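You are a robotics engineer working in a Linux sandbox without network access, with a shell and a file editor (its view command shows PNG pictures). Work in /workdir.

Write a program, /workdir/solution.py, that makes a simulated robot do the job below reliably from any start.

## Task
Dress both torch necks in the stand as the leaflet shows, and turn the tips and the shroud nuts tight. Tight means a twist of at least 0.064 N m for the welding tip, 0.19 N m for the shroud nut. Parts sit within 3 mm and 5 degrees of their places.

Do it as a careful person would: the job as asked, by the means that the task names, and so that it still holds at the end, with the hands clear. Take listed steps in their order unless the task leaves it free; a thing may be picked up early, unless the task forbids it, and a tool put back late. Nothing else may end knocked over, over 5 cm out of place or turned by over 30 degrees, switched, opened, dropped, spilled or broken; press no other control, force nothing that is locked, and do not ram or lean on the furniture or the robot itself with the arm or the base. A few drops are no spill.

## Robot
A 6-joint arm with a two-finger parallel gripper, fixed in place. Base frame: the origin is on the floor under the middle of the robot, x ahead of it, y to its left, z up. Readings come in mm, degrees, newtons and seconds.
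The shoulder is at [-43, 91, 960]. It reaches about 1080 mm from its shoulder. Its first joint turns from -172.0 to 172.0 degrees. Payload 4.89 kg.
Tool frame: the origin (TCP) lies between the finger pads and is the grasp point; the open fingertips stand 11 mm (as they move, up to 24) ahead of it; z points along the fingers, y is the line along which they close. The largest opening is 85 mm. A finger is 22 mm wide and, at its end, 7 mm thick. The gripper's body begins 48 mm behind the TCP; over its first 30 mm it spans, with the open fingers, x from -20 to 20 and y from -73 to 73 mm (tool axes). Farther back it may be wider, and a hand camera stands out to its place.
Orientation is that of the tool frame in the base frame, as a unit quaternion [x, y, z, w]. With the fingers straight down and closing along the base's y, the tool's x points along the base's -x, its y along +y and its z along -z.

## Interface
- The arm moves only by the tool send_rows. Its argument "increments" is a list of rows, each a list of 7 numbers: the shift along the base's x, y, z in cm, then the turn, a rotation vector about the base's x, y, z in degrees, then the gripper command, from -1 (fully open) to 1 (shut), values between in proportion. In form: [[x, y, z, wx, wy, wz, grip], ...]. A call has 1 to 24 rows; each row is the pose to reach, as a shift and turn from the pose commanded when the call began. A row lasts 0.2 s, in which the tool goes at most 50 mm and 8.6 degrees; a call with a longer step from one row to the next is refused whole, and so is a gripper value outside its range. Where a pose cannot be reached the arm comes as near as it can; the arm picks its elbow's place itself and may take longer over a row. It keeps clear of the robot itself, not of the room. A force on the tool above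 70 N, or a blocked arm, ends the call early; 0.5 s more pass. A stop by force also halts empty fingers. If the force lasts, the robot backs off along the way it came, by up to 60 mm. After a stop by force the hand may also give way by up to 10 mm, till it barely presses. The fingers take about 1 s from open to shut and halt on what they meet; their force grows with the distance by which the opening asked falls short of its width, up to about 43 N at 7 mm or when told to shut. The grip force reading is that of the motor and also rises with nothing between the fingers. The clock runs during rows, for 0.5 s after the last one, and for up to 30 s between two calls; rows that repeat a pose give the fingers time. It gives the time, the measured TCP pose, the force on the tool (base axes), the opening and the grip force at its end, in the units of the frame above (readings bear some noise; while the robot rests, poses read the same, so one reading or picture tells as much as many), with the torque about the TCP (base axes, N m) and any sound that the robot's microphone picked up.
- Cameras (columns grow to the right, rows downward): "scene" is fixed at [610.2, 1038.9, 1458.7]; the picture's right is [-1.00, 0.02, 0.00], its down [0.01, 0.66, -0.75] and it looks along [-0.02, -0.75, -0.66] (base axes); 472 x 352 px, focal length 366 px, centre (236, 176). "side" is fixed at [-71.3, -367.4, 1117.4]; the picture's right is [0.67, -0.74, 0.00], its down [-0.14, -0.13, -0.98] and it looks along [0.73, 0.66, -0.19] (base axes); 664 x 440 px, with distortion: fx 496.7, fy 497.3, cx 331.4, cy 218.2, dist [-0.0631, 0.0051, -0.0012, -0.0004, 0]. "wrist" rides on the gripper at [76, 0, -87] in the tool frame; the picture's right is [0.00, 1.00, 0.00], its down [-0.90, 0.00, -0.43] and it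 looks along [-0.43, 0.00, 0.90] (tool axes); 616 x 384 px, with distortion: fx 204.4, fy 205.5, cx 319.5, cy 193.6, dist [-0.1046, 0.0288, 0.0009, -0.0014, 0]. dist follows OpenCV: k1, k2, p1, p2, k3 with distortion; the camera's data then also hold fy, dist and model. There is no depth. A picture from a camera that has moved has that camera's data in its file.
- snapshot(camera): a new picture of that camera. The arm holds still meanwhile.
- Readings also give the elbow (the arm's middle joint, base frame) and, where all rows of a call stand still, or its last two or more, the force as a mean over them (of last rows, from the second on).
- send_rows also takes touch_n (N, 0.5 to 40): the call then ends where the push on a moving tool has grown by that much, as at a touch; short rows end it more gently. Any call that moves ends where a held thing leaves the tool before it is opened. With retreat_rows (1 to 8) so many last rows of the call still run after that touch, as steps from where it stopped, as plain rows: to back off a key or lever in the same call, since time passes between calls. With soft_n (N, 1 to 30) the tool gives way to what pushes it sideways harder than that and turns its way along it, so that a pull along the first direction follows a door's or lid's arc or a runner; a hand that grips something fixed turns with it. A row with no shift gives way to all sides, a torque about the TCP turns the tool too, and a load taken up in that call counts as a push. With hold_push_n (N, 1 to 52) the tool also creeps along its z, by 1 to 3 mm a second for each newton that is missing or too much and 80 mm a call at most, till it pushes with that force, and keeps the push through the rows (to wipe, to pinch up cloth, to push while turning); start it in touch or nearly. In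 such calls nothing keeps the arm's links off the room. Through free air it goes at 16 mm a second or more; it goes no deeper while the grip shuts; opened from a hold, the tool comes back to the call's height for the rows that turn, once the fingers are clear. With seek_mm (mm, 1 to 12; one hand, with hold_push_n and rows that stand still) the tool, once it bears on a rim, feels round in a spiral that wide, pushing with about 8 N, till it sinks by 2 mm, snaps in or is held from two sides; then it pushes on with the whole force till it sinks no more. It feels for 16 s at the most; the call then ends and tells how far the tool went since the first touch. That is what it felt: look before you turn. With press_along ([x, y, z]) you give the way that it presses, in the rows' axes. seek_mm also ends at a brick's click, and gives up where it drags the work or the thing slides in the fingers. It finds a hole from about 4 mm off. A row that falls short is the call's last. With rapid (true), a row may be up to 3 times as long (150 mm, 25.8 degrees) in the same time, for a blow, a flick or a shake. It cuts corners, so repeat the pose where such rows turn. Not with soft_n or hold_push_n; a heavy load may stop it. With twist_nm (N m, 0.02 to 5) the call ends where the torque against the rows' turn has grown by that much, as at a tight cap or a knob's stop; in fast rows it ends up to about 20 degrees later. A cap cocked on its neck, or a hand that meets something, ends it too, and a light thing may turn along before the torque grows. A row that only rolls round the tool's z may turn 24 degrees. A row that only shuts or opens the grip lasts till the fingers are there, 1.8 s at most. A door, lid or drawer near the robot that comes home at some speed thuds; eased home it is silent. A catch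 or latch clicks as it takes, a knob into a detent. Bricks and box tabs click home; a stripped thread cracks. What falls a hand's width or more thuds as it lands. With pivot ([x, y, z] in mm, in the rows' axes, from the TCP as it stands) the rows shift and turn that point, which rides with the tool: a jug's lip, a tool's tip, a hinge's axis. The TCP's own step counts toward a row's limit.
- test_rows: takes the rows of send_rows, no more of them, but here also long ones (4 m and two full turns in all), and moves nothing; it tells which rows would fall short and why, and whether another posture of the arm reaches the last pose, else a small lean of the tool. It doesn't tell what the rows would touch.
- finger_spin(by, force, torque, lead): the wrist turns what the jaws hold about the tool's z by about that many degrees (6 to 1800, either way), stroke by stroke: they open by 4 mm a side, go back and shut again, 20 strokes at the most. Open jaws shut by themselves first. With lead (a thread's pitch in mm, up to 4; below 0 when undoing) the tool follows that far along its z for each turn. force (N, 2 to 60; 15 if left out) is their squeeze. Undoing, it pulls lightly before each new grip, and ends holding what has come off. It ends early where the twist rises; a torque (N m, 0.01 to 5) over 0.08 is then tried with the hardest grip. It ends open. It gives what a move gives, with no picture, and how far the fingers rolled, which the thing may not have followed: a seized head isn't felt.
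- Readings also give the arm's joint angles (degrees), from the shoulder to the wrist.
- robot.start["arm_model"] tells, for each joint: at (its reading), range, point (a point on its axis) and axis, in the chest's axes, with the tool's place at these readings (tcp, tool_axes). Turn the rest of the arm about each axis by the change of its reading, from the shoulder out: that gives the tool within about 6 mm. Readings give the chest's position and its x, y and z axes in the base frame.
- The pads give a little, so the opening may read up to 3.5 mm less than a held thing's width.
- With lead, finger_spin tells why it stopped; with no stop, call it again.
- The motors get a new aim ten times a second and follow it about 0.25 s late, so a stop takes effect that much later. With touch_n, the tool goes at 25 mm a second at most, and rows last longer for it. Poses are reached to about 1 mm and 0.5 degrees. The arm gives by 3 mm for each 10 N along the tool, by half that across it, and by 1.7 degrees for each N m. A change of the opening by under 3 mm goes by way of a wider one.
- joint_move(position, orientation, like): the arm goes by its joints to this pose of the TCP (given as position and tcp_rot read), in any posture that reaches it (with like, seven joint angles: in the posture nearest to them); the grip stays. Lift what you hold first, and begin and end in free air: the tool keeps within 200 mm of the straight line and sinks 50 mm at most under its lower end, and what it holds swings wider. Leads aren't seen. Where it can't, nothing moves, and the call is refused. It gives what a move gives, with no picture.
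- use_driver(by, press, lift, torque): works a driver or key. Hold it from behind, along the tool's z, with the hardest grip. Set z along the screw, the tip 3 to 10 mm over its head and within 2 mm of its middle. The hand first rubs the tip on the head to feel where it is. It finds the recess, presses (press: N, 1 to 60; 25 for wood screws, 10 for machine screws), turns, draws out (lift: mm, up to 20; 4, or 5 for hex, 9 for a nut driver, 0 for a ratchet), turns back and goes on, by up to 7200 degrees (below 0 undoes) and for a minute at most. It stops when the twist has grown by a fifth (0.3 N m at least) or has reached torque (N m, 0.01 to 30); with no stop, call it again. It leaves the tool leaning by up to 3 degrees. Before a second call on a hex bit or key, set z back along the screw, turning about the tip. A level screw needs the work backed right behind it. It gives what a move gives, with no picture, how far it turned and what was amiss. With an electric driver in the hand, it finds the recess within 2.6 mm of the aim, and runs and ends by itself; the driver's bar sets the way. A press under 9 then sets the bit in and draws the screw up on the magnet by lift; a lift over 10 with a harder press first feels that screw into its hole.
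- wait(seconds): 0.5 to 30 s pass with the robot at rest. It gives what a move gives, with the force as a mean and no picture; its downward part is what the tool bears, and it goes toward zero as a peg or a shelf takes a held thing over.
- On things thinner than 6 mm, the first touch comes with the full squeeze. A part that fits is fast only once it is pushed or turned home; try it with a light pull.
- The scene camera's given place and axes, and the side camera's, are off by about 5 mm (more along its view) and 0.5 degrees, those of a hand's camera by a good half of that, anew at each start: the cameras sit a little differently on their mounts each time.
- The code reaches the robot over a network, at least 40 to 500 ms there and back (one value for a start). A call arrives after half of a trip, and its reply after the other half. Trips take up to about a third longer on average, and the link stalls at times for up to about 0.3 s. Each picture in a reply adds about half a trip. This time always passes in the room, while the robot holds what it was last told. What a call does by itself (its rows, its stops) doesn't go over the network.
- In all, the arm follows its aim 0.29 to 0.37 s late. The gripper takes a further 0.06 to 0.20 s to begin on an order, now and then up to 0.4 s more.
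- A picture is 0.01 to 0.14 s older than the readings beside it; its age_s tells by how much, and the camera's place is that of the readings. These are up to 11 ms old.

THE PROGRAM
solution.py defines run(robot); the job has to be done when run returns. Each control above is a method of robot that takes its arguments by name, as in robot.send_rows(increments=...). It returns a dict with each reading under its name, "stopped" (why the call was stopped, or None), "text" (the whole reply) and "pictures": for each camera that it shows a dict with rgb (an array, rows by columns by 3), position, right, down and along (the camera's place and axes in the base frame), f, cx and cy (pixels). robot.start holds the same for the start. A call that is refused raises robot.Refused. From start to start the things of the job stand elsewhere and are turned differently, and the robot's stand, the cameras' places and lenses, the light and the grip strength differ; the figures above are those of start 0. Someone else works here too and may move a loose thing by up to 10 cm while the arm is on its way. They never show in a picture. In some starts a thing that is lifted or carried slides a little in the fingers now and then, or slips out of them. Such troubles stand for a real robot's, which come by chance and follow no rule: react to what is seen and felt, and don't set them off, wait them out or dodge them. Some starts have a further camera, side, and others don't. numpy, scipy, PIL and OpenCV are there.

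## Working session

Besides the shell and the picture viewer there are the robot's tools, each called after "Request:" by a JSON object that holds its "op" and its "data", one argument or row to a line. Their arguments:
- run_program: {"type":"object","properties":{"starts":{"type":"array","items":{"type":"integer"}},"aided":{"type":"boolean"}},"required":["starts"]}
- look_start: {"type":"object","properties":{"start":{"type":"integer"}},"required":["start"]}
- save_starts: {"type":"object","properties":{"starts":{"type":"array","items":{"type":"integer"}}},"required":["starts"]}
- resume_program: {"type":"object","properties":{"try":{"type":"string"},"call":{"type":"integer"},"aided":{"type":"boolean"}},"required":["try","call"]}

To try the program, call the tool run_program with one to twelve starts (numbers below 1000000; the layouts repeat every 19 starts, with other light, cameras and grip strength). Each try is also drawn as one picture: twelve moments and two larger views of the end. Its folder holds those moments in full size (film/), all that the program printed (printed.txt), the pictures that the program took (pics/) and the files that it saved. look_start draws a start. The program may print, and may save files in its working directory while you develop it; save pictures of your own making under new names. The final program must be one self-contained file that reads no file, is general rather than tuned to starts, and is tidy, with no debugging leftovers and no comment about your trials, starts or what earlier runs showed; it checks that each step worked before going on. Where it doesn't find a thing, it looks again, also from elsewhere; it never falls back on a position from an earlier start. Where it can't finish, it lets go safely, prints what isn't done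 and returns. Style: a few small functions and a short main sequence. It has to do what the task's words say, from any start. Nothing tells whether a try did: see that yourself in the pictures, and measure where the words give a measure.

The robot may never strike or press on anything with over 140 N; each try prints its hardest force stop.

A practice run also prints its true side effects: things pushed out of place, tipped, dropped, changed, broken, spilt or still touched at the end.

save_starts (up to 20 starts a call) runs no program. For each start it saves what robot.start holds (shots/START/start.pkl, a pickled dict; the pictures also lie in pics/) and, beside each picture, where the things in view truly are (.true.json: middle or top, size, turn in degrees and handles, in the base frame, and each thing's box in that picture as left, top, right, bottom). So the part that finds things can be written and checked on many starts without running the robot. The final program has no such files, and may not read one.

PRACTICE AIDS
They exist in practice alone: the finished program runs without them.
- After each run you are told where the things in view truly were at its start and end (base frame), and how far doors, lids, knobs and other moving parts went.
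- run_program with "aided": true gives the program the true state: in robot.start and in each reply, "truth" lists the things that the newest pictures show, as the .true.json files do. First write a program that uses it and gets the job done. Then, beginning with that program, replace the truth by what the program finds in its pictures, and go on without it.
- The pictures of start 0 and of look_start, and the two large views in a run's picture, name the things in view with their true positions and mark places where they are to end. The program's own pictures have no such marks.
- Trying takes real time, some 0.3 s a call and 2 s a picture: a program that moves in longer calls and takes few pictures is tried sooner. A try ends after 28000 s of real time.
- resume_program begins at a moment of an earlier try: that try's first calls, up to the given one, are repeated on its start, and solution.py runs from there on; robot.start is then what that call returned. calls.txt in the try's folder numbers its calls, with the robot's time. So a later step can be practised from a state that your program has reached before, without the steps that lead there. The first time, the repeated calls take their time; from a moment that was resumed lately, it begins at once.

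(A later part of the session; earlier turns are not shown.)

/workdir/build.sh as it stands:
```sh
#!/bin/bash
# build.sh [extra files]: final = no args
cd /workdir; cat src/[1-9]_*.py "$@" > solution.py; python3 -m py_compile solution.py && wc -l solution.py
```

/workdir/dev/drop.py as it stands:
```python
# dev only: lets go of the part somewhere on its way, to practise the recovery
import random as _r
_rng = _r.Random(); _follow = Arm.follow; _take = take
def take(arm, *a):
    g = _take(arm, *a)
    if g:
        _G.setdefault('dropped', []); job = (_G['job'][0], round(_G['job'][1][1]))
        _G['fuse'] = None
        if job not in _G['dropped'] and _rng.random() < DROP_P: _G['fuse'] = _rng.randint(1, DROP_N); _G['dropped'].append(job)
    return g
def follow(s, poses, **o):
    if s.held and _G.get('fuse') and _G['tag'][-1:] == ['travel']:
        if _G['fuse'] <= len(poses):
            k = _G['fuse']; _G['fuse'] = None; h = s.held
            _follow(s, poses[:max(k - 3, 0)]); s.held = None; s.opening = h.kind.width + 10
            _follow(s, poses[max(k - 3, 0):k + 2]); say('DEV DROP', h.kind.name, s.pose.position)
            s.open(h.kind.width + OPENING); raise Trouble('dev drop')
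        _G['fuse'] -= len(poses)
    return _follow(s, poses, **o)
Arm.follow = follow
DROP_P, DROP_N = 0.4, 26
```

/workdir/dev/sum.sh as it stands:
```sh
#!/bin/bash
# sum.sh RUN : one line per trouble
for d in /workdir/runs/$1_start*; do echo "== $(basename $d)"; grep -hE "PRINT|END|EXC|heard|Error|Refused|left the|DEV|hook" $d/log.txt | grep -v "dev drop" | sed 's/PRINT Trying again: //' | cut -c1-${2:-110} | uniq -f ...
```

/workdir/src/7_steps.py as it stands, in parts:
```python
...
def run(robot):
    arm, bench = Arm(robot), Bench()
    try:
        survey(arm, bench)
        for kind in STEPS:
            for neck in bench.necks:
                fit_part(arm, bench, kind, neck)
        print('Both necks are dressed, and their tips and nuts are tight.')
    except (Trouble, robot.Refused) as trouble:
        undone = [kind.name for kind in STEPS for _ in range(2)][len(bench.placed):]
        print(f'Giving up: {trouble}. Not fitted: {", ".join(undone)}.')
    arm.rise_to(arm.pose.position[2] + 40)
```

Request:
{"op": "run_program", "data": {
  "starts": [70,73,74,75,76,77,78,79,80,81,82,87],
  "aided": true
}}

```text
start 70: the program ran to its end; ended at 1406 s after 562 calls; force stops 0; side effects: none; picture: runs/026_start70/film.png
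truly, at the start (base frame, mm): neck liner middle [662.0, 47.0, 772.0], turned -103.0 degrees; insulator ring middle [562.0, 100.0, 747.0], turned 105.0 degrees; gas diffuser middle [656.0, 498.0, 750.0], turned -21.0 degrees; spatter guard middle [509.0, 491.0, 747.0], turned -142.0 degrees; gas shroud middle [758.0, -116.0, 776.0], turned -131.0 degrees; neck liner middle [651.0, 3.0, 772.0], turned -103.0 degrees; insulator ring middle [754.0, 243.0, 747.0], turned 127.0 degrees; gas diffuser middle [612.0, 417.0, 750.0], turned -143.0 degrees; spatter guard middle [565.0, 558.0, 747.0], turned 175.0 degrees; gas shroud middle [568.0, 274.0, 776.0], turned -157.0 degrees; welding tip middle [641.0, -41.0, 802.0], turned -13.0 degrees; shroud nut middle [766.0, 148.0, 748.0], turned 126.0 degrees; welding tip middle [631.0, -85.0, 802.0], turned -13.0 degrees; shroud nut middle [427.0, -17.0, 748.0], turned 19.0 degrees; tip holder middle [646.0, -19.0, 764.0], turned -103.0 degrees
truly, at the end (base frame, mm): neck liner middle [670.0, 310.0, 840.0], turned -67.0 degrees; insulator ring middle [670.0, 190.0, 847.0], turned 120.0 degrees; gas diffuser middle [670.0, 190.0, 864.0], turned -49.0 degrees; spatter guard middle [670.0, 310.0, 881.0], turned -157.0 degrees; gas shroud middle [670.0, 190.0, 876.0], turned 125.0 degrees; neck liner middle [670.0, 190.0, 840.0], turned -91.0 degrees; insulator ring middle [670.0, 310.0, 847.0], turned 126.0 degrees; gas diffuser middle [670.0, 310.0, 864.0], turned -158.0 degrees; spatter guard middle [670.0, 190.0, 881.0], turned 146.0 degrees; gas shroud middle [670.0, 310.0, 876.0], turned 3.0 degrees; welding tip middle [670.0, 310.0, 890.0], turned 15.0 degrees; shroud nut middle [670.0, 310.0, 841.0], turned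 -32.0 degrees; welding tip middle [670.0, 190.0, 890.0], turned 15.0 degrees; shroud nut middle [670.0, 190.0, 841.0], turned -110.0 degrees; tip holder middle [646.0, -19.0, 764.0], turned -103.0 degrees; leaflet middle [940.0, 242.0, 873.0], turned -87.0 degrees

start 73: the program ran to its end; ended at 1706 s after 760 calls; force stops 0; side effects: none; picture: runs/026_start73/film.png
truly, at the start (base frame, mm): neck liner middle [715.0, 107.0, 772.0], turned -73.0 degrees; insulator ring middle [793.0, 361.0, 747.0], turned 140.0 degrees; gas diffuser middle [725.0, 473.0, 750.0], turned -3.0 degrees; spatter guard middle [504.0, 290.0, 747.0], turned 54.0 degrees; gas shroud middle [725.0, 173.0, 776.0], turned 17.0 degrees; neck liner middle [729.0, 64.0, 772.0], turned -73.0 degrees; insulator ring middle [660.0, 562.0, 747.0], turned 118.0 degrees; gas diffuser middle [748.0, 301.0, 750.0], turned 77.0 degrees; spatter guard middle [700.0, 653.0, 747.0], turned -77.0 degrees; gas shroud middle [558.0, -130.0, 776.0], turned -28.0 degrees; welding tip middle [742.0, 21.0, 802.0], turned 17.0 degrees; shroud nut middle [512.0, 111.0, 748.0], turned -149.0 degrees; welding tip middle [755.0, -22.0, 802.0], turned 17.0 degrees; shroud nut middle [592.0, 247.0, 748.0], turned -68.0 degrees
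truly, at the end (base frame, mm): neck liner middle [670.0, 360.0, 840.0], turned -59.0 degrees; gas diffuser middle [670.0, 240.0, 864.0], turned -17.0 degrees; spatter guard middle [670.0, 360.0, 881.0], turned 57.0 degrees; gas shroud middle [670.0, 360.0, 876.0], turned -46.0 degrees; neck liner middle [670.0, 240.0, 840.0], turned 123.0 degrees; insulator ring middle [670.0, 240.0, 847.0], turned 89.0 degrees; gas diffuser middle [670.0, 360.0, 864.0], turned 80.0 degrees; spatter guard middle [670.0, 240.0, 881.0], turned -107.0 degrees; gas shroud middle [671.0, 240.0, 876.0], turned -99.0 degrees; welding tip middle [670.0, 360.0, 890.0], turned 45.0 degrees; shroud nut middle [670.0, 240.0, 841.0], turned 74.0 degrees; welding tip middle [670.0, 240.0, 890.0], turned 45.0 degrees; shroud nut middle [670.0, 360.0, 841.0], turned -46.0 degrees; tip holder middle [735.0, 43.0, 764.0], turned -73.0 degrees; leaflet middle [955.0, 363.0, 873.0], turned -93.0 degrees

start 74: the program ran to its end; ended at 1316 s after 497 calls; force stops 0; side effects: none; picture: runs/026_start74/film.png
truly, at the start (base frame, mm): insulator ring middle [810.0, -203.0, 747.0], turned -70.0 degrees; gas diffuser middle [721.0, -269.0, 750.0], turned 164.0 degrees; spatter guard middle [1052.0, -163.0, 747.0], turned 158.0 degrees; gas shroud middle [546.0, -381.0, 776.0], turned -28.0 degrees; insulator ring middle [837.0, -461.0, 747.0], turned 55.0 degrees; gas diffuser middle [924.0, -231.0, 750.0], turned 1.0 degrees; spatter guard middle [943.0, -368.0, 747.0], turned -137.0 degrees; gas shroud middle [633.0, -281.0, 776.0], turned 114.0 degrees; welding tip middle [589.0, -528.0, 802.0], turned -67.0 degrees; shroud nut middle [459.0, -596.0, 748.0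], turned -47.0 degrees; welding tip middle [548.0, -545.0, 802.0], turned -67.0 degrees; shroud nut middle [615.0, -650.0, 748.0], turned 140.0 degrees; tip holder middle [610.0, -519.0, 764.0], turned -157.0 degrees
truly, at the end (base frame, mm): insulator ring middle [834.0, -325.0, 847.0], turned -70.0 degrees; gas diffuser middle [834.0, -325.0, 864.0], turned 168.0 degrees; spatter guard middle [749.0, -410.0, 881.0], turned 136.0 degrees; gas shroud middle [749.0, -410.0, 876.0], turned -107.0 degrees; insulator ring middle [750.0, -410.0, 847.0], turned 43.0 degrees; gas diffuser middle [749.0, -410.0, 864.0], turned -14.0 degrees; spatter guard middle [834.0, -325.0, 881.0], turned -132.0 degrees; gas shroud middle [834.0, -325.0, 876.0], turned -20.0 degrees; welding tip middle [835.0, -325.0, 890.0], turned -45.0 degrees; shroud nut middle [750.0, -410.0, 841.0], turned -178.0 degrees; welding tip middle [750.0, -410.0, 890.0], turned -45.0 degrees; shroud nut middle [835.0, -325.0, 841.0], turned 37.0 degrees; tip holder middle [610.0, -519.0, 764.0], turned -157.0 degrees; leaflet middle [976.0, -548.0, 873.0], turned -136.0 degrees

start 75: the program ran to its end; ended at 1237 s after 514 calls; force stops 0; side effects: none; picture: runs/026_start75/film.png
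truly, at the start (base frame, mm): neck liner middle [766.0, 31.0, 772.0], turned -83.0 degrees; insulator ring middle [608.0, 295.0, 747.0], turned 53.0 degrees; gas diffuser middle [704.0, 485.0, 750.0], turned -103.0 degrees; spatter guard middle [618.0, 458.0, 747.0], turned 31.0 degrees; gas shroud middle [662.0, 83.0, 776.0], turned -93.0 degrees; neck liner middle [772.0, -14.0, 772.0], turned -83.0 degrees; insulator ring middle [552.0, 407.0, 747.0], turned 166.0 degrees; gas diffuser middle [748.0, 462.0, 750.0], turned -165.0 degrees; spatter guard middle [810.0, 87.0, 747.0], turned -52.0 degrees; gas shroud middle [695.0, -57.0, 776.0], turned 52.0 degrees; welding tip middle [778.0, -58.0, 802.0], turned 7.0 degrees; shroud nut middle [603.0, -100.0, 748.0], turned -173.0 degrees; welding tip middle [784.0, -103.0, 802.0], turned 7.0 degrees; shroud nut middle [553.0, -19.0, 748.0], turned 16.0 degrees; tip holder middle [775.0, -36.0, 764.0], turned -83.0 degrees
truly, at the end (base frame, mm): neck liner middle [720.0, 310.0, 840.0], turned -17.0 degrees; insulator ring middle [720.0, 310.0, 847.0], turned 53.0 degrees; gas diffuser middle [720.0, 190.0, 864.0], turned -134.0 degrees; spatter guard middle [720.0, 310.0, 881.0], turned 16.0 degrees; gas shroud middle [720.0, 310.0, 876.0], turned -86.0 degrees; neck liner middle [720.0, 190.0, 840.0], turned -71.0 degrees; insulator ring middle [720.0, 190.0, 847.0], turned 135.0 degrees; gas diffuser middle [720.0, 310.0, 864.0], turned -179.0 degrees; spatter guard middle [720.0, 190.0, 881.0], turned -38.0 degrees; gas shroud middle [720.0, 190.0, 876.0], turned -71.0 degrees; welding tip middle [720.0, 310.0, 890.0], turned 30.0 degrees; shroud nut middle [720.0, 190.0, 841.0], turned 57.0 degrees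; welding tip middle [720.0, 190.0, 890.0], turned 30.0 degrees; shroud nut middle [720.0, 310.0, 841.0], turned -6.0 degrees; leaflet middle [974.0, 294.0, 873.0], turned -89.0 degrees; tip holder middle [775.0, -36.0, 764.0], turned -83.0 degrees

start 76: the program ran to its end; ended at 1256 s after 497 calls; force stops 0; side effects: none; picture: runs/026_start76/film.png
truly, at the start (base frame, mm): neck liner middle [783.0, 133.0, 772.0], turned -100.0 degrees; insulator ring middle [703.0, 456.0, 747.0], turned -88.0 degrees; gas diffuser middle [823.0, 457.0, 750.0], turned 125.0 degrees; spatter guard middle [623.0, 614.0, 747.0], turned 158.0 degrees; gas shroud middle [658.0, 51.0, 776.0], turned 113.0 degrees; neck liner middle [776.0, 89.0, 772.0], turned -100.0 degrees; insulator ring middle [579.0, 495.0, 747.0], turned -117.0 degrees; gas diffuser middle [909.0, 380.0, 750.0], turned -148.0 degrees; spatter guard middle [854.0, 538.0, 747.0], turned -115.0 degrees; gas shroud middle [637.0, 158.0, 776.0], turned 102.0 degrees; welding tip middle [768.0, 44.0, 802.0], turned -10.0 degrees; shroud nut middle [710.0, 238.0, 748.0], turned -173.0 degrees; welding tip middle [760.0, 0.0, 802.0], turned -10.0 degrees; shroud nut middle [867.0, -111.0, 748.0], turned -176.0 degrees
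truly, at the end (base frame, mm): neck liner middle [820.0, 360.0, 840.0], turned -92.0 degrees; insulator ring middle [820.0, 360.0, 847.0], turned -103.0 degrees; gas diffuser middle [820.0, 240.0, 864.0], turned 108.0 degrees; spatter guard middle [820.0, 240.0, 881.0], turned 128.0 degrees; gas shroud middle [820.0, 240.0, 876.0], turned 116.0 degrees; neck liner middle [820.0, 240.0, 840.0], turned -89.0 degrees; insulator ring middle [820.0, 240.0, 847.0], turned -147.0 degrees; gas diffuser middle [820.0, 360.0, 864.0], turned -148.0 degrees; spatter guard middle [820.0, 360.0, 881.0], turned -128.0 degrees; gas shroud middle [820.0, 360.0, 876.0], turned 30.0 degrees; welding tip middle [820.0, 360.0, 890.0], turned 15.0 degrees; shroud nut middle [820.0, 360.0, 841.0], turned 62.0 degrees; welding tip middle [820.0, 240.0, 890.0], turned 15.0 degrees; shroud nut middle [820.0, 240.0, 841.0], turned 59.0 degrees; tip holder middle [772.0, 67.0, 764.0], turned -100.0 degrees; leaflet middle [1088.0, 273.0, 873.0], turned -95.0 degrees

start 77: the program ran to its end; ended at 1237 s after 533 calls; force stops 0; side effects: none; picture: runs/026_start77/film.png
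truly, at the start (base frame, mm): insulator ring middle [628.0, 290.0, 747.0], turned 137.0 degrees; gas diffuser middle [833.0, 330.0, 750.0], turned -179.0 degrees; spatter guard middle [544.0, 357.0, 747.0], turned -47.0 degrees; gas shroud middle [781.0, 280.0, 776.0], turned 46.0 degrees; insulator ring middle [634.0, 376.0, 747.0], turned -80.0 degrees; gas diffuser middle [818.0, 383.0, 750.0], turned -59.0 degrees; spatter guard middle [475.0, 436.0, 747.0], turned -62.0 degrees; gas shroud middle [804.0, 148.0, 776.0], turned 66.0 degrees; welding tip middle [823.0, -41.0, 802.0], turned 16.0 degrees; shroud nut middle [629.0, -112.0, 748.0], turned -56.0 degrees; welding tip middle [836.0, -84.0, 802.0], turned 16.0 degrees; shroud nut middle [780.0, -168.0, 748.0], turned -51.0 degrees
truly, at the end (base frame, mm): insulator ring middle [720.0, 310.0, 847.0], turned 138.0 degrees; gas diffuser middle [720.0, 310.0, 864.0], turned -179.0 degrees; spatter guard middle [720.0, 310.0, 881.0], turned -62.0 degrees; gas shroud middle [720.0, 310.0, 876.0], turned -1.0 degrees; insulator ring middle [720.0, 190.0, 847.0], turned -109.0 degrees; gas diffuser middle [720.0, 190.0, 864.0], turned -74.0 degrees; spatter guard middle [720.0, 190.0, 881.0], turned -92.0 degrees; gas shroud middle [720.0, 190.0, 876.0], turned -23.0 degrees; welding tip middle [720.0, 310.0, 890.0], turned 45.0 degrees; shroud nut middle [720.0, 310.0, 841.0], turned -175.0 degrees; welding tip middle [720.0, 190.0, 890.0], turned 30.0 degrees; shroud nut middle [720.0, 190.0, 841.0], turned 164.0 degrees; leaflet middle [996.0, 223.0, 873.0], turned -95.0 degrees; tip holder middle [817.0, -19.0, 764.0], turned -74.0 degrees

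start 78: the program ran to its end; ended at 1189 s after 527 calls; force stops 0; side effects: none; picture: runs/026_start78/film.png
truly, at the start (base frame, mm): neck liner middle [712.0, 184.0, 772.0], turned -88.0 degrees; insulator ring middle [502.0, 624.0, 747.0], turned 33.0 degrees; gas diffuser middle [823.0, 322.0, 750.0], turned 72.0 degrees; spatter guard middle [545.0, 354.0, 747.0], turned -63.0 degrees; gas shroud middle [630.0, 154.0, 776.0], turned 93.0 degrees; neck liner middle [713.0, 139.0, 772.0], turned -88.0 degrees; insulator ring middle [636.0, 569.0, 747.0], turned 140.0 degrees; gas diffuser middle [493.0, 379.0, 750.0], turned 27.0 degrees; spatter guard middle [792.0, 617.0, 747.0], turned 2.0 degrees; gas shroud middle [785.0, 43.0, 776.0], turned -113.0 degrees; welding tip middle [715.0, 94.0, 802.0], turned 2.0 degrees; shroud nut middle [771.0, 265.0, 748.0], turned -88.0 degrees; welding tip middle [717.0, 49.0, 802.0], turned 2.0 degrees; shroud nut middle [527.0, 228.0, 748.0], turned -137.0 degrees; tip holder middle [714.0, 116.0, 764.0], turned -88.0 degrees
truly, at the end (base frame, mm): neck liner middle [670.0, 410.0, 840.0], turned -58.0 degrees; insulator ring middle [670.0, 290.0, 847.0], turned 4.0 degrees; gas diffuser middle [670.0, 410.0, 864.0], turned 87.0 degrees; spatter guard middle [670.0, 410.0, 881.0], turned -63.0 degrees; gas shroud middle [670.0, 410.0, 876.0], turned -44.0 degrees; neck liner middle [670.0, 290.0, 840.0], turned -69.0 degrees; insulator ring middle [670.0, 410.0, 847.0], turned 125.0 degrees; gas diffuser middle [670.0, 290.0, 864.0], turned 13.0 degrees; spatter guard middle [670.0, 290.0, 881.0], turned -12.0 degrees; gas shroud middle [670.0, 290.0, 876.0], turned -173.0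 degrees; welding tip middle [670.0, 410.0, 890.0], turned 30.0 degrees; shroud nut middle [670.0, 410.0, 841.0], turned 136.0 degrees; welding tip middle [670.0, 290.0, 890.0], turned 30.0 degrees; shroud nut middle [670.0, 290.0, 841.0], turned 84.0 degrees; tip holder middle [714.0, 116.0, 764.0], turned -88.0 degrees; leaflet middle [967.0, 288.0, 873.0], turned -90.0 degrees

start 79: the program ran to its end; ended at 1214 s after 499 calls; force stops 0; side effects: none; picture: runs/026_start79/film.png
truly, at the start (base frame, mm): insulator ring middle [761.0, 346.0, 747.0], turned -62.0 degrees; gas diffuser middle [634.0, 481.0, 750.0], turned 159.0 degrees; spatter guard middle [678.0, 297.0, 747.0], turned -119.0 degrees; gas shroud middle [720.0, -4.0, 776.0], turned 5.0 degrees; insulator ring middle [958.0, 488.0, 747.0], turned 99.0 degrees; gas diffuser middle [688.0, 193.0, 750.0], turned -48.0 degrees; spatter guard middle [904.0, 282.0, 747.0], turned 45.0 degrees; gas shroud middle [569.0, 2.0, 776.0], turned 8.0 degrees; welding tip middle [935.0, -54.0, 802.0], turned -4.0 degrees; shroud nut middle [814.0, -184.0, 748.0], turned -178.0 degrees; welding tip middle [932.0, -99.0, 802.0], turned -4.0 degrees; shroud nut middle [887.0, -255.0, 748.0], turned -17.0 degrees
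truly, at the end (base frame, mm): insulator ring middle [820.0, 260.0, 847.0], turned -64.0 degrees; gas diffuser middle [820.0, 140.0, 864.0], turned 130.0 degrees; spatter guard middle [820.0, 140.0, 881.0], turned -133.0 degrees; gas shroud middle [820.0, 260.0, 876.0], turned -66.0 degrees; insulator ring middle [820.0, 140.0, 847.0], turned 70.0 degrees; gas diffuser middle [820.0, 260.0, 864.0], turned -48.0 degrees; spatter guard middle [820.0, 260.0, 881.0], turned 45.0 degrees; gas shroud middle [820.0, 140.0, 876.0], turned -90.0 degrees; welding tip middle [820.0, 260.0, 890.0], turned 15.0 degrees; shroud nut middle [820.0, 260.0, 841.0], turned -60.0 degrees; welding tip middle [820.0, 140.0, 890.0], turned 15.0 degrees; shroud nut middle [820.0, 140.0, 841.0], turned -150.0 degrees; tip holder middle [937.0, -32.0, 764.0], turned -94.0 degrees; leaflet middle [1079.0, 201.0, 873.0], turned -91.0 degrees

start 80: the program ran to its end; ended at 1303 s after 556 calls; force stops 0; side effects: none; picture: runs/026_start80/film.png
truly, at the start (base frame, mm): neck liner middle [839.0, 235.0, 772.0], turned -107.0 degrees; insulator ring middle [623.0, 449.0, 747.0], turned -6.0 degrees; gas diffuser middle [762.0, 702.0, 750.0], turned -89.0 degrees; spatter guard middle [760.0, 623.0, 747.0], turned 5.0 degrees; gas shroud middle [531.0, 76.0, 776.0], turned -42.0 degrees; neck liner middle [826.0, 192.0, 772.0], turned -107.0 degrees; insulator ring middle [525.0, 532.0, 747.0], turned 108.0 degrees; gas diffuser middle [751.0, 552.0, 750.0], turned -110.0 degrees; spatter guard middle [564.0, 604.0, 747.0], turned -112.0 degrees; gas shroud middle [638.0, -4.0, 776.0], turned 81.0 degrees; welding tip middle [813.0, 149.0, 802.0],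 turned -17.0 degrees; shroud nut middle [660.0, 248.0, 748.0], turned -114.0 degrees; welding tip middle [800.0, 106.0, 802.0], turned -17.0 degrees; shroud nut middle [807.0, 18.0, 748.0], turned 131.0 degrees; tip holder middle [820.0, 170.0, 764.0], turned -107.0 degrees
truly, at the end (base frame, mm): neck liner middle [720.0, 460.0, 840.0], turned -91.0 degrees; insulator ring middle [720.0, 460.0, 847.0], turned -6.0 degrees; gas diffuser middle [720.0, 340.0, 864.0], turned -102.0 degrees; spatter guard middle [720.0, 460.0, 881.0], turned -9.0 degrees; gas shroud middle [720.0, 460.0, 876.0], turned -152.0 degrees; neck liner middle [720.0, 340.0, 840.0], turned -97.0 degrees; insulator ring middle [720.0, 340.0, 847.0], turned 93.0 degrees; gas diffuser middle [720.0, 460.0, 864.0], turned -108.0 degrees; spatter guard middle [720.0, 340.0, 881.0], turned -145.0 degrees; gas shroud middle [720.0, 340.0, 876.0], turned -41.0 degrees; welding tip middle [720.0, 460.0, 890.0], turned 0.0 degrees; shroud nut middle [720.0, 460.0, 841.0], turned -149.0 degrees; welding tip middle [720.0, 340.0, 890.0], turned 0.0 degrees; shroud nut middle [720.0, 340.0, 841.0], turned 50.0 degrees; tip holder middle [819.0, 170.0, 764.0], turned -107.0 degrees; leaflet middle [997.0, 382.0, 873.0], turned -90.0 degrees

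start 81: the program ran to its end; ended at 1259 s after 506 calls; force stops 0; side effects: none; picture: runs/026_start81/film.png
truly, at the start (base frame, mm): neck liner middle [884.0, 91.0, 772.0], turned -100.0 degrees; insulator ring middle [749.0, 578.0, 747.0], turned 63.0 degrees; gas diffuser middle [614.0, 374.0, 750.0], turned -20.0 degrees; spatter guard middle [641.0, 258.0, 747.0], turned 52.0 degrees; gas shroud middle [745.0, -180.0, 776.0], turned 117.0 degrees; neck liner middle [875.0, 46.0, 772.0], turned -100.0 degrees; insulator ring middle [694.0, 520.0, 747.0], turned -77.0 degrees; gas diffuser middle [736.0, 527.0, 750.0], turned -103.0 degrees; spatter guard middle [780.0, 486.0, 747.0], turned -20.0 degrees; gas shroud middle [761.0, -68.0, 776.0], turned 72.0 degrees; welding tip middle [867.0, 2.0, 802.0], turned -10.0 degrees; shroud nut middle [681.0, 75.0, 748.0], turned -90.0 degrees; welding tip middle [859.0, -42.0, 802.0], turned -10.0 degrees; shroud nut middle [631.0, 188.0, 748.0], turned -165.0 degrees; tip holder middle [871.0, 24.0, 764.0], turned -100.0 degrees
truly, at the end (base frame, mm): neck liner middle [770.0, 360.0, 840.0], turned -94.0 degrees; insulator ring middle [770.0, 240.0, 847.0], turned 33.0 degrees; gas diffuser middle [770.0, 360.0, 864.0], turned -19.0 degrees; spatter guard middle [770.0, 240.0, 881.0], turned 53.0 degrees; gas shroud middle [770.0, 240.0, 876.0], turned -33.0 degrees; neck liner middle [770.0, 240.0, 840.0], turned -87.0 degrees; insulator ring middle [770.0, 360.0, 847.0], turned -90.0 degrees; gas diffuser middle [770.0, 240.0, 864.0], turned -117.0 degrees; spatter guard middle [770.0, 360.0, 881.0], turned -33.0 degrees; gas shroud middle [770.0, 360.0, 876.0],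 turned -4.0 degrees; welding tip middle [770.0, 360.0, 890.0], turned 15.0 degrees; shroud nut middle [770.0, 240.0, 841.0], turned 150.0 degrees; welding tip middle [770.0, 240.0, 890.0], turned 15.0 degrees; shroud nut middle [770.0, 360.0, 841.0], turned 67.0 degrees; leaflet middle [965.0, 396.0, 873.0], turned -94.0 degrees; tip holder middle [871.0, 24.0, 764.0], turned -100.0 degrees

start 82: the program ran to its end; ended at 1499 s after 548 calls; force stops 0; side effects: none; picture: runs/026_start82/film.png
truly, at the start (base frame, mm): insulator ring middle [755.0, 402.0, 747.0], turned -114.0 degrees; gas diffuser middle [547.0, 274.0, 750.0], turned -152.0 degrees; spatter guard middle [598.0, 244.0, 747.0], turned 41.0 degrees; gas shroud middle [610.0, -153.0, 776.0], turned -51.0 degrees; insulator ring middle [756.0, 473.0, 747.0], turned -69.0 degrees; gas diffuser middle [582.0, 533.0, 750.0], turned 38.0 degrees; spatter guard middle [539.0, 410.0, 747.0], turned -175.0 degrees; gas shroud middle [626.0, -1.0, 776.0], turned 52.0 degrees; welding tip middle [804.0, 38.0, 802.0], turned -8.0 degrees; shroud nut middle [917.0, -52.0, 748.0], turned 73.0 degrees; welding tip middle [798.0, -7.0, 802.0], turned -8.0 degrees; shroud nut middle [786.0, 331.0, 748.0], turned -116.0 degrees
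truly, at the end (base frame, mm): insulator ring middle [720.0, 310.0, 847.0], turned -115.0 degrees; gas diffuser middle [720.0, 310.0, 864.0], turned -151.0 degrees; spatter guard middle [720.0, 310.0, 881.0], turned 41.0 degrees; gas shroud middle [720.0, 190.0, 876.0], turned 169.0 degrees; insulator ring middle [720.0, 190.0, 847.0], turned 90.0 degrees; gas diffuser middle [720.0, 190.0, 864.0], turned 9.0 degrees; spatter guard middle [720.0, 190.0, 881.0], turned 156.0 degrees; gas shroud middle [720.0, 310.0, 876.0], turned -65.0 degrees; welding tip middle [720.0, 310.0, 890.0], turned 15.0 degrees; shroud nut middle [720.0, 190.0, 841.0], turned -114.0 degrees; welding tip middle [720.0, 190.0, 890.0], turned 15.0 degrees; shroud nut middle [720.0, 310.0, 841.0], turned -108.0 degrees; tip holder middle [808.0, 60.0, 764.0], turned -98.0 degrees; leaflet middle [996.0, 231.0, 873.0], turned -90.0 degrees

start 87: the program ran to its end; ended at 1228 s after 539 calls; force stops 0; side effects: none; picture: runs/026_start87/film.png
truly, at the start (base frame, mm): insulator ring middle [1052.0, 41.0, 747.0], turned 54.0 degrees; gas diffuser middle [867.0, 60.0, 750.0], turned -21.0 degrees; spatter guard middle [788.0, -167.0, 747.0], turned -44.0 degrees; gas shroud middle [667.0, -398.0, 776.0], turned 137.0 degrees; insulator ring middle [913.0, -56.0, 747.0], turned 66.0 degrees; gas diffuser middle [739.0, -38.0, 750.0], turned -71.0 degrees; spatter guard middle [777.0, -116.0, 747.0], turned -121.0 degrees; gas shroud middle [608.0, -148.0, 776.0], turned 178.0 degrees; welding tip middle [717.0, -501.0, 802.0], turned -23.0 degrees; shroud nut middle [719.0, -646.0, 748.0], turned 99.0 degrees; welding tip middle [699.0, -543.0, 802.0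], turned -23.0 degrees; shroud nut middle [525.0, -459.0, 748.0], turned 136.0 degrees
truly, at the end (base frame, mm): insulator ring middle [820.0, -269.0, 847.0], turned 25.0 degrees; gas diffuser middle [820.0, -269.0, 864.0], turned -50.0 degrees; spatter guard middle [905.0, -184.0, 881.0], turned -45.0 degrees; gas shroud middle [820.0, -269.0, 876.0], turned 88.0 degrees; insulator ring middle [905.0, -184.0, 847.0], turned 46.0 degrees; gas diffuser middle [905.0, -184.0, 864.0], turned -76.0 degrees; spatter guard middle [820.0, -269.0, 881.0], turned -137.0 degrees; gas shroud middle [905.0, -183.0, 876.0], turned 133.0 degrees; welding tip middle [905.0, -183.0, 890.0], turned 0.0 degrees; shroud nut middle [820.0, -268.0, 841.0], turned 137.0 degrees; welding tip middle [820.0, -268.0, 890.0], turned 0.0 degrees; shroud nut middle [905.0, -183.0, 841.0], turned 68.0 degrees; leaflet middle [1066.0, -336.0, 873.0], turned -131.0 degrees; tip holder middle [725.0, -481.0, 764.0], turned -113.0 degrees
```

```bash
cd /workdir; dev/sum.sh 026; grep -h " holder (array" runs/026*/log.txt | grep -v survey | sed 's/.*)) \[/[/' ; grep -h "tighten" runs/026*/log.txt | awk '$4>20 || $3=="False"' | cut -c8-120; grep -h "REPLY" runs/02[56]*/log.txt | cut -c8-100 | sort | uniq -c | sort -rn | head
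```

```text
== 026_start70
1404.4 PRINT Both necks are dressed, and their tips and nuts are tight.
1405.6 END real 1253
== 026_start73
 214.9    REPLY insert/travel heard: thud
 218.4 the neck liner slipped.
 374.1    REPLY lay_out/travel stopped in row 6: the held thing left the tool; the commanded pose is now the m
 378.9 the neck liner slipped.
1240.1 the gas shroud slipped.
1704.7 PRINT Both necks are dressed, and their tips and nuts are tight.
1705.8 END real 1671
== 026_start74
1314.3 PRINT Both necks are dressed, and their tips and nuts are tight.
1315.7 END real 1209
== 026_start75
1235.4 PRINT Both necks are dressed, and their tips and nuts are tight.
1236.6 END real 1131
== 026_start76
1255.0 PRINT Both necks are dressed, and their tips and nuts are tight.
1256.3 END real 1140
== 026_start77
1235.4 PRINT Both necks are dressed, and their tips and nuts are tight.
1236.5 END real 1146
== 026_start78
1188.2 PRINT Both necks are dressed, and their tips and nuts are tight.
1189.3 END real 1161
== 026_start79
1212.5 PRINT Both necks are dressed, and their tips and nuts are tight.
1213.6 END real 1161
== 026_start80
1301.7 PRINT Both necks are dressed, and their tips and nuts are tight.
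1302.9 END real 1196
== 026_start81
1257.5 PRINT Both necks are dressed, and their tips and nuts are tight.
1258.7 END real 1128
== 026_start82
 356.1    REPLY insert/travel stopped in row 6: the held thing left the tool; the commanded pose is now the me
 360.6 the insulator ring slipped.
1497.1 PRINT Both necks are dressed, and their tips and nuts are tight.
1498.5 END real 1303
== 026_start87
1226.9 PRINT Both necks are dressed, and their tips and nuts are tight.
1228.0 END real 1156
[0.55, 0.52, 0.44, 0.42] TRUE d=[-0.3  0.5 -0.4] tilt 0
[0.57, 0.57, 0.44, 0.43] TRUE d=[ 0.   0.8 -0.6] tilt 0
[0.48, 0.48, 0.42, 0.4] TRUE d=[-0.1  0.6 -0.5] tilt 0
[0.51, 0.48, 0.38, 0.4] TRUE d=[-0.9  0.5 -0.5] tilt 0
[0.55, 0.56, 0.43, 0.41] TRUE d=[ 0.   0.7 -0.4] tilt 0
[0.56, 0.52, 0.43, 0.42] TRUE d=[-0.  -0.6 -0.7] tilt 0
[0.52, 0.52, 0.43, 0.39] TRUE d=[-0.6 -0.9 -0.4] tilt 0
[0.54, 0.51, 0.46, 0.42] TRUE d=[-0.3  0.2 -0.5] tilt 0
[0.52, 0.56, 0.42, 0.42] TRUE d=[-1.   0.5 -0.4] tilt 0
[0.54, 0.5, 0.45, 0.42] TRUE d=[ 0.2 -0.4 -0.5] tilt 0
[0.55, 0.55, 0.44, 0.41] TRUE d=[ 0.4  0.4 -0.3] tilt 0
[0.53, 0.56, 0.4, 0.41] TRUE d=[ 0.7  0.7 -0.5] tilt 0
   tighten False 32 [0.05, 0.04, 0.04, 0.05, 0.03, 0.04, 0.04, 0.01, 0.01] w 40.8
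   tighten False 32 [0.03, 0.01, 0.01, 0.05, 0.04, -0.01, 0.01, 0.05, 0.05] w 40.5
   tighten True 21 [-0.01, -0.12, -0.05, -0.05, -0.11, 0.0, 0.08, 0.22, 0.27] w 12.6
   tighten False 32 [0.05, 0.04, -0.01, 0.0, 0.0, 0.03, 0.05, 0.03, 0.03] w 40.7
   tighten False 32 [0.01, 0.05, 0.04, 0.08, 0.05, 0.04, 0.04, 0.02, 0.05] w 40.6
   tighten True 21 [-0.03, -0.05, -0.06, 0.01, 0.06, 0.1, 0.1, 0.13, 0.22] w 12.3
      1    REPLY lay_out/travel stopped in row 6: the held thing left the tool; the commanded pose is
      1    REPLY insert/travel stopped in row 6: the held thing left the tool; the commanded pose is 
      1    REPLY insert/travel heard: thud
```

```bash
cd /workdir && sed -i 's/^DROP_P, DROP_N = .*/DROP_P, DROP_N = 0.35, 28/' dev/drop.py && sed -i 's/arm.rise_to(arm.pose.position\[2\] + 40)/arm.rise_to(arm.pose.position[2] + HOVER)/' src/7_steps.py && ./build.sh dev/hooks.py dev/drop.py
```

```text
1345 solution.py
```

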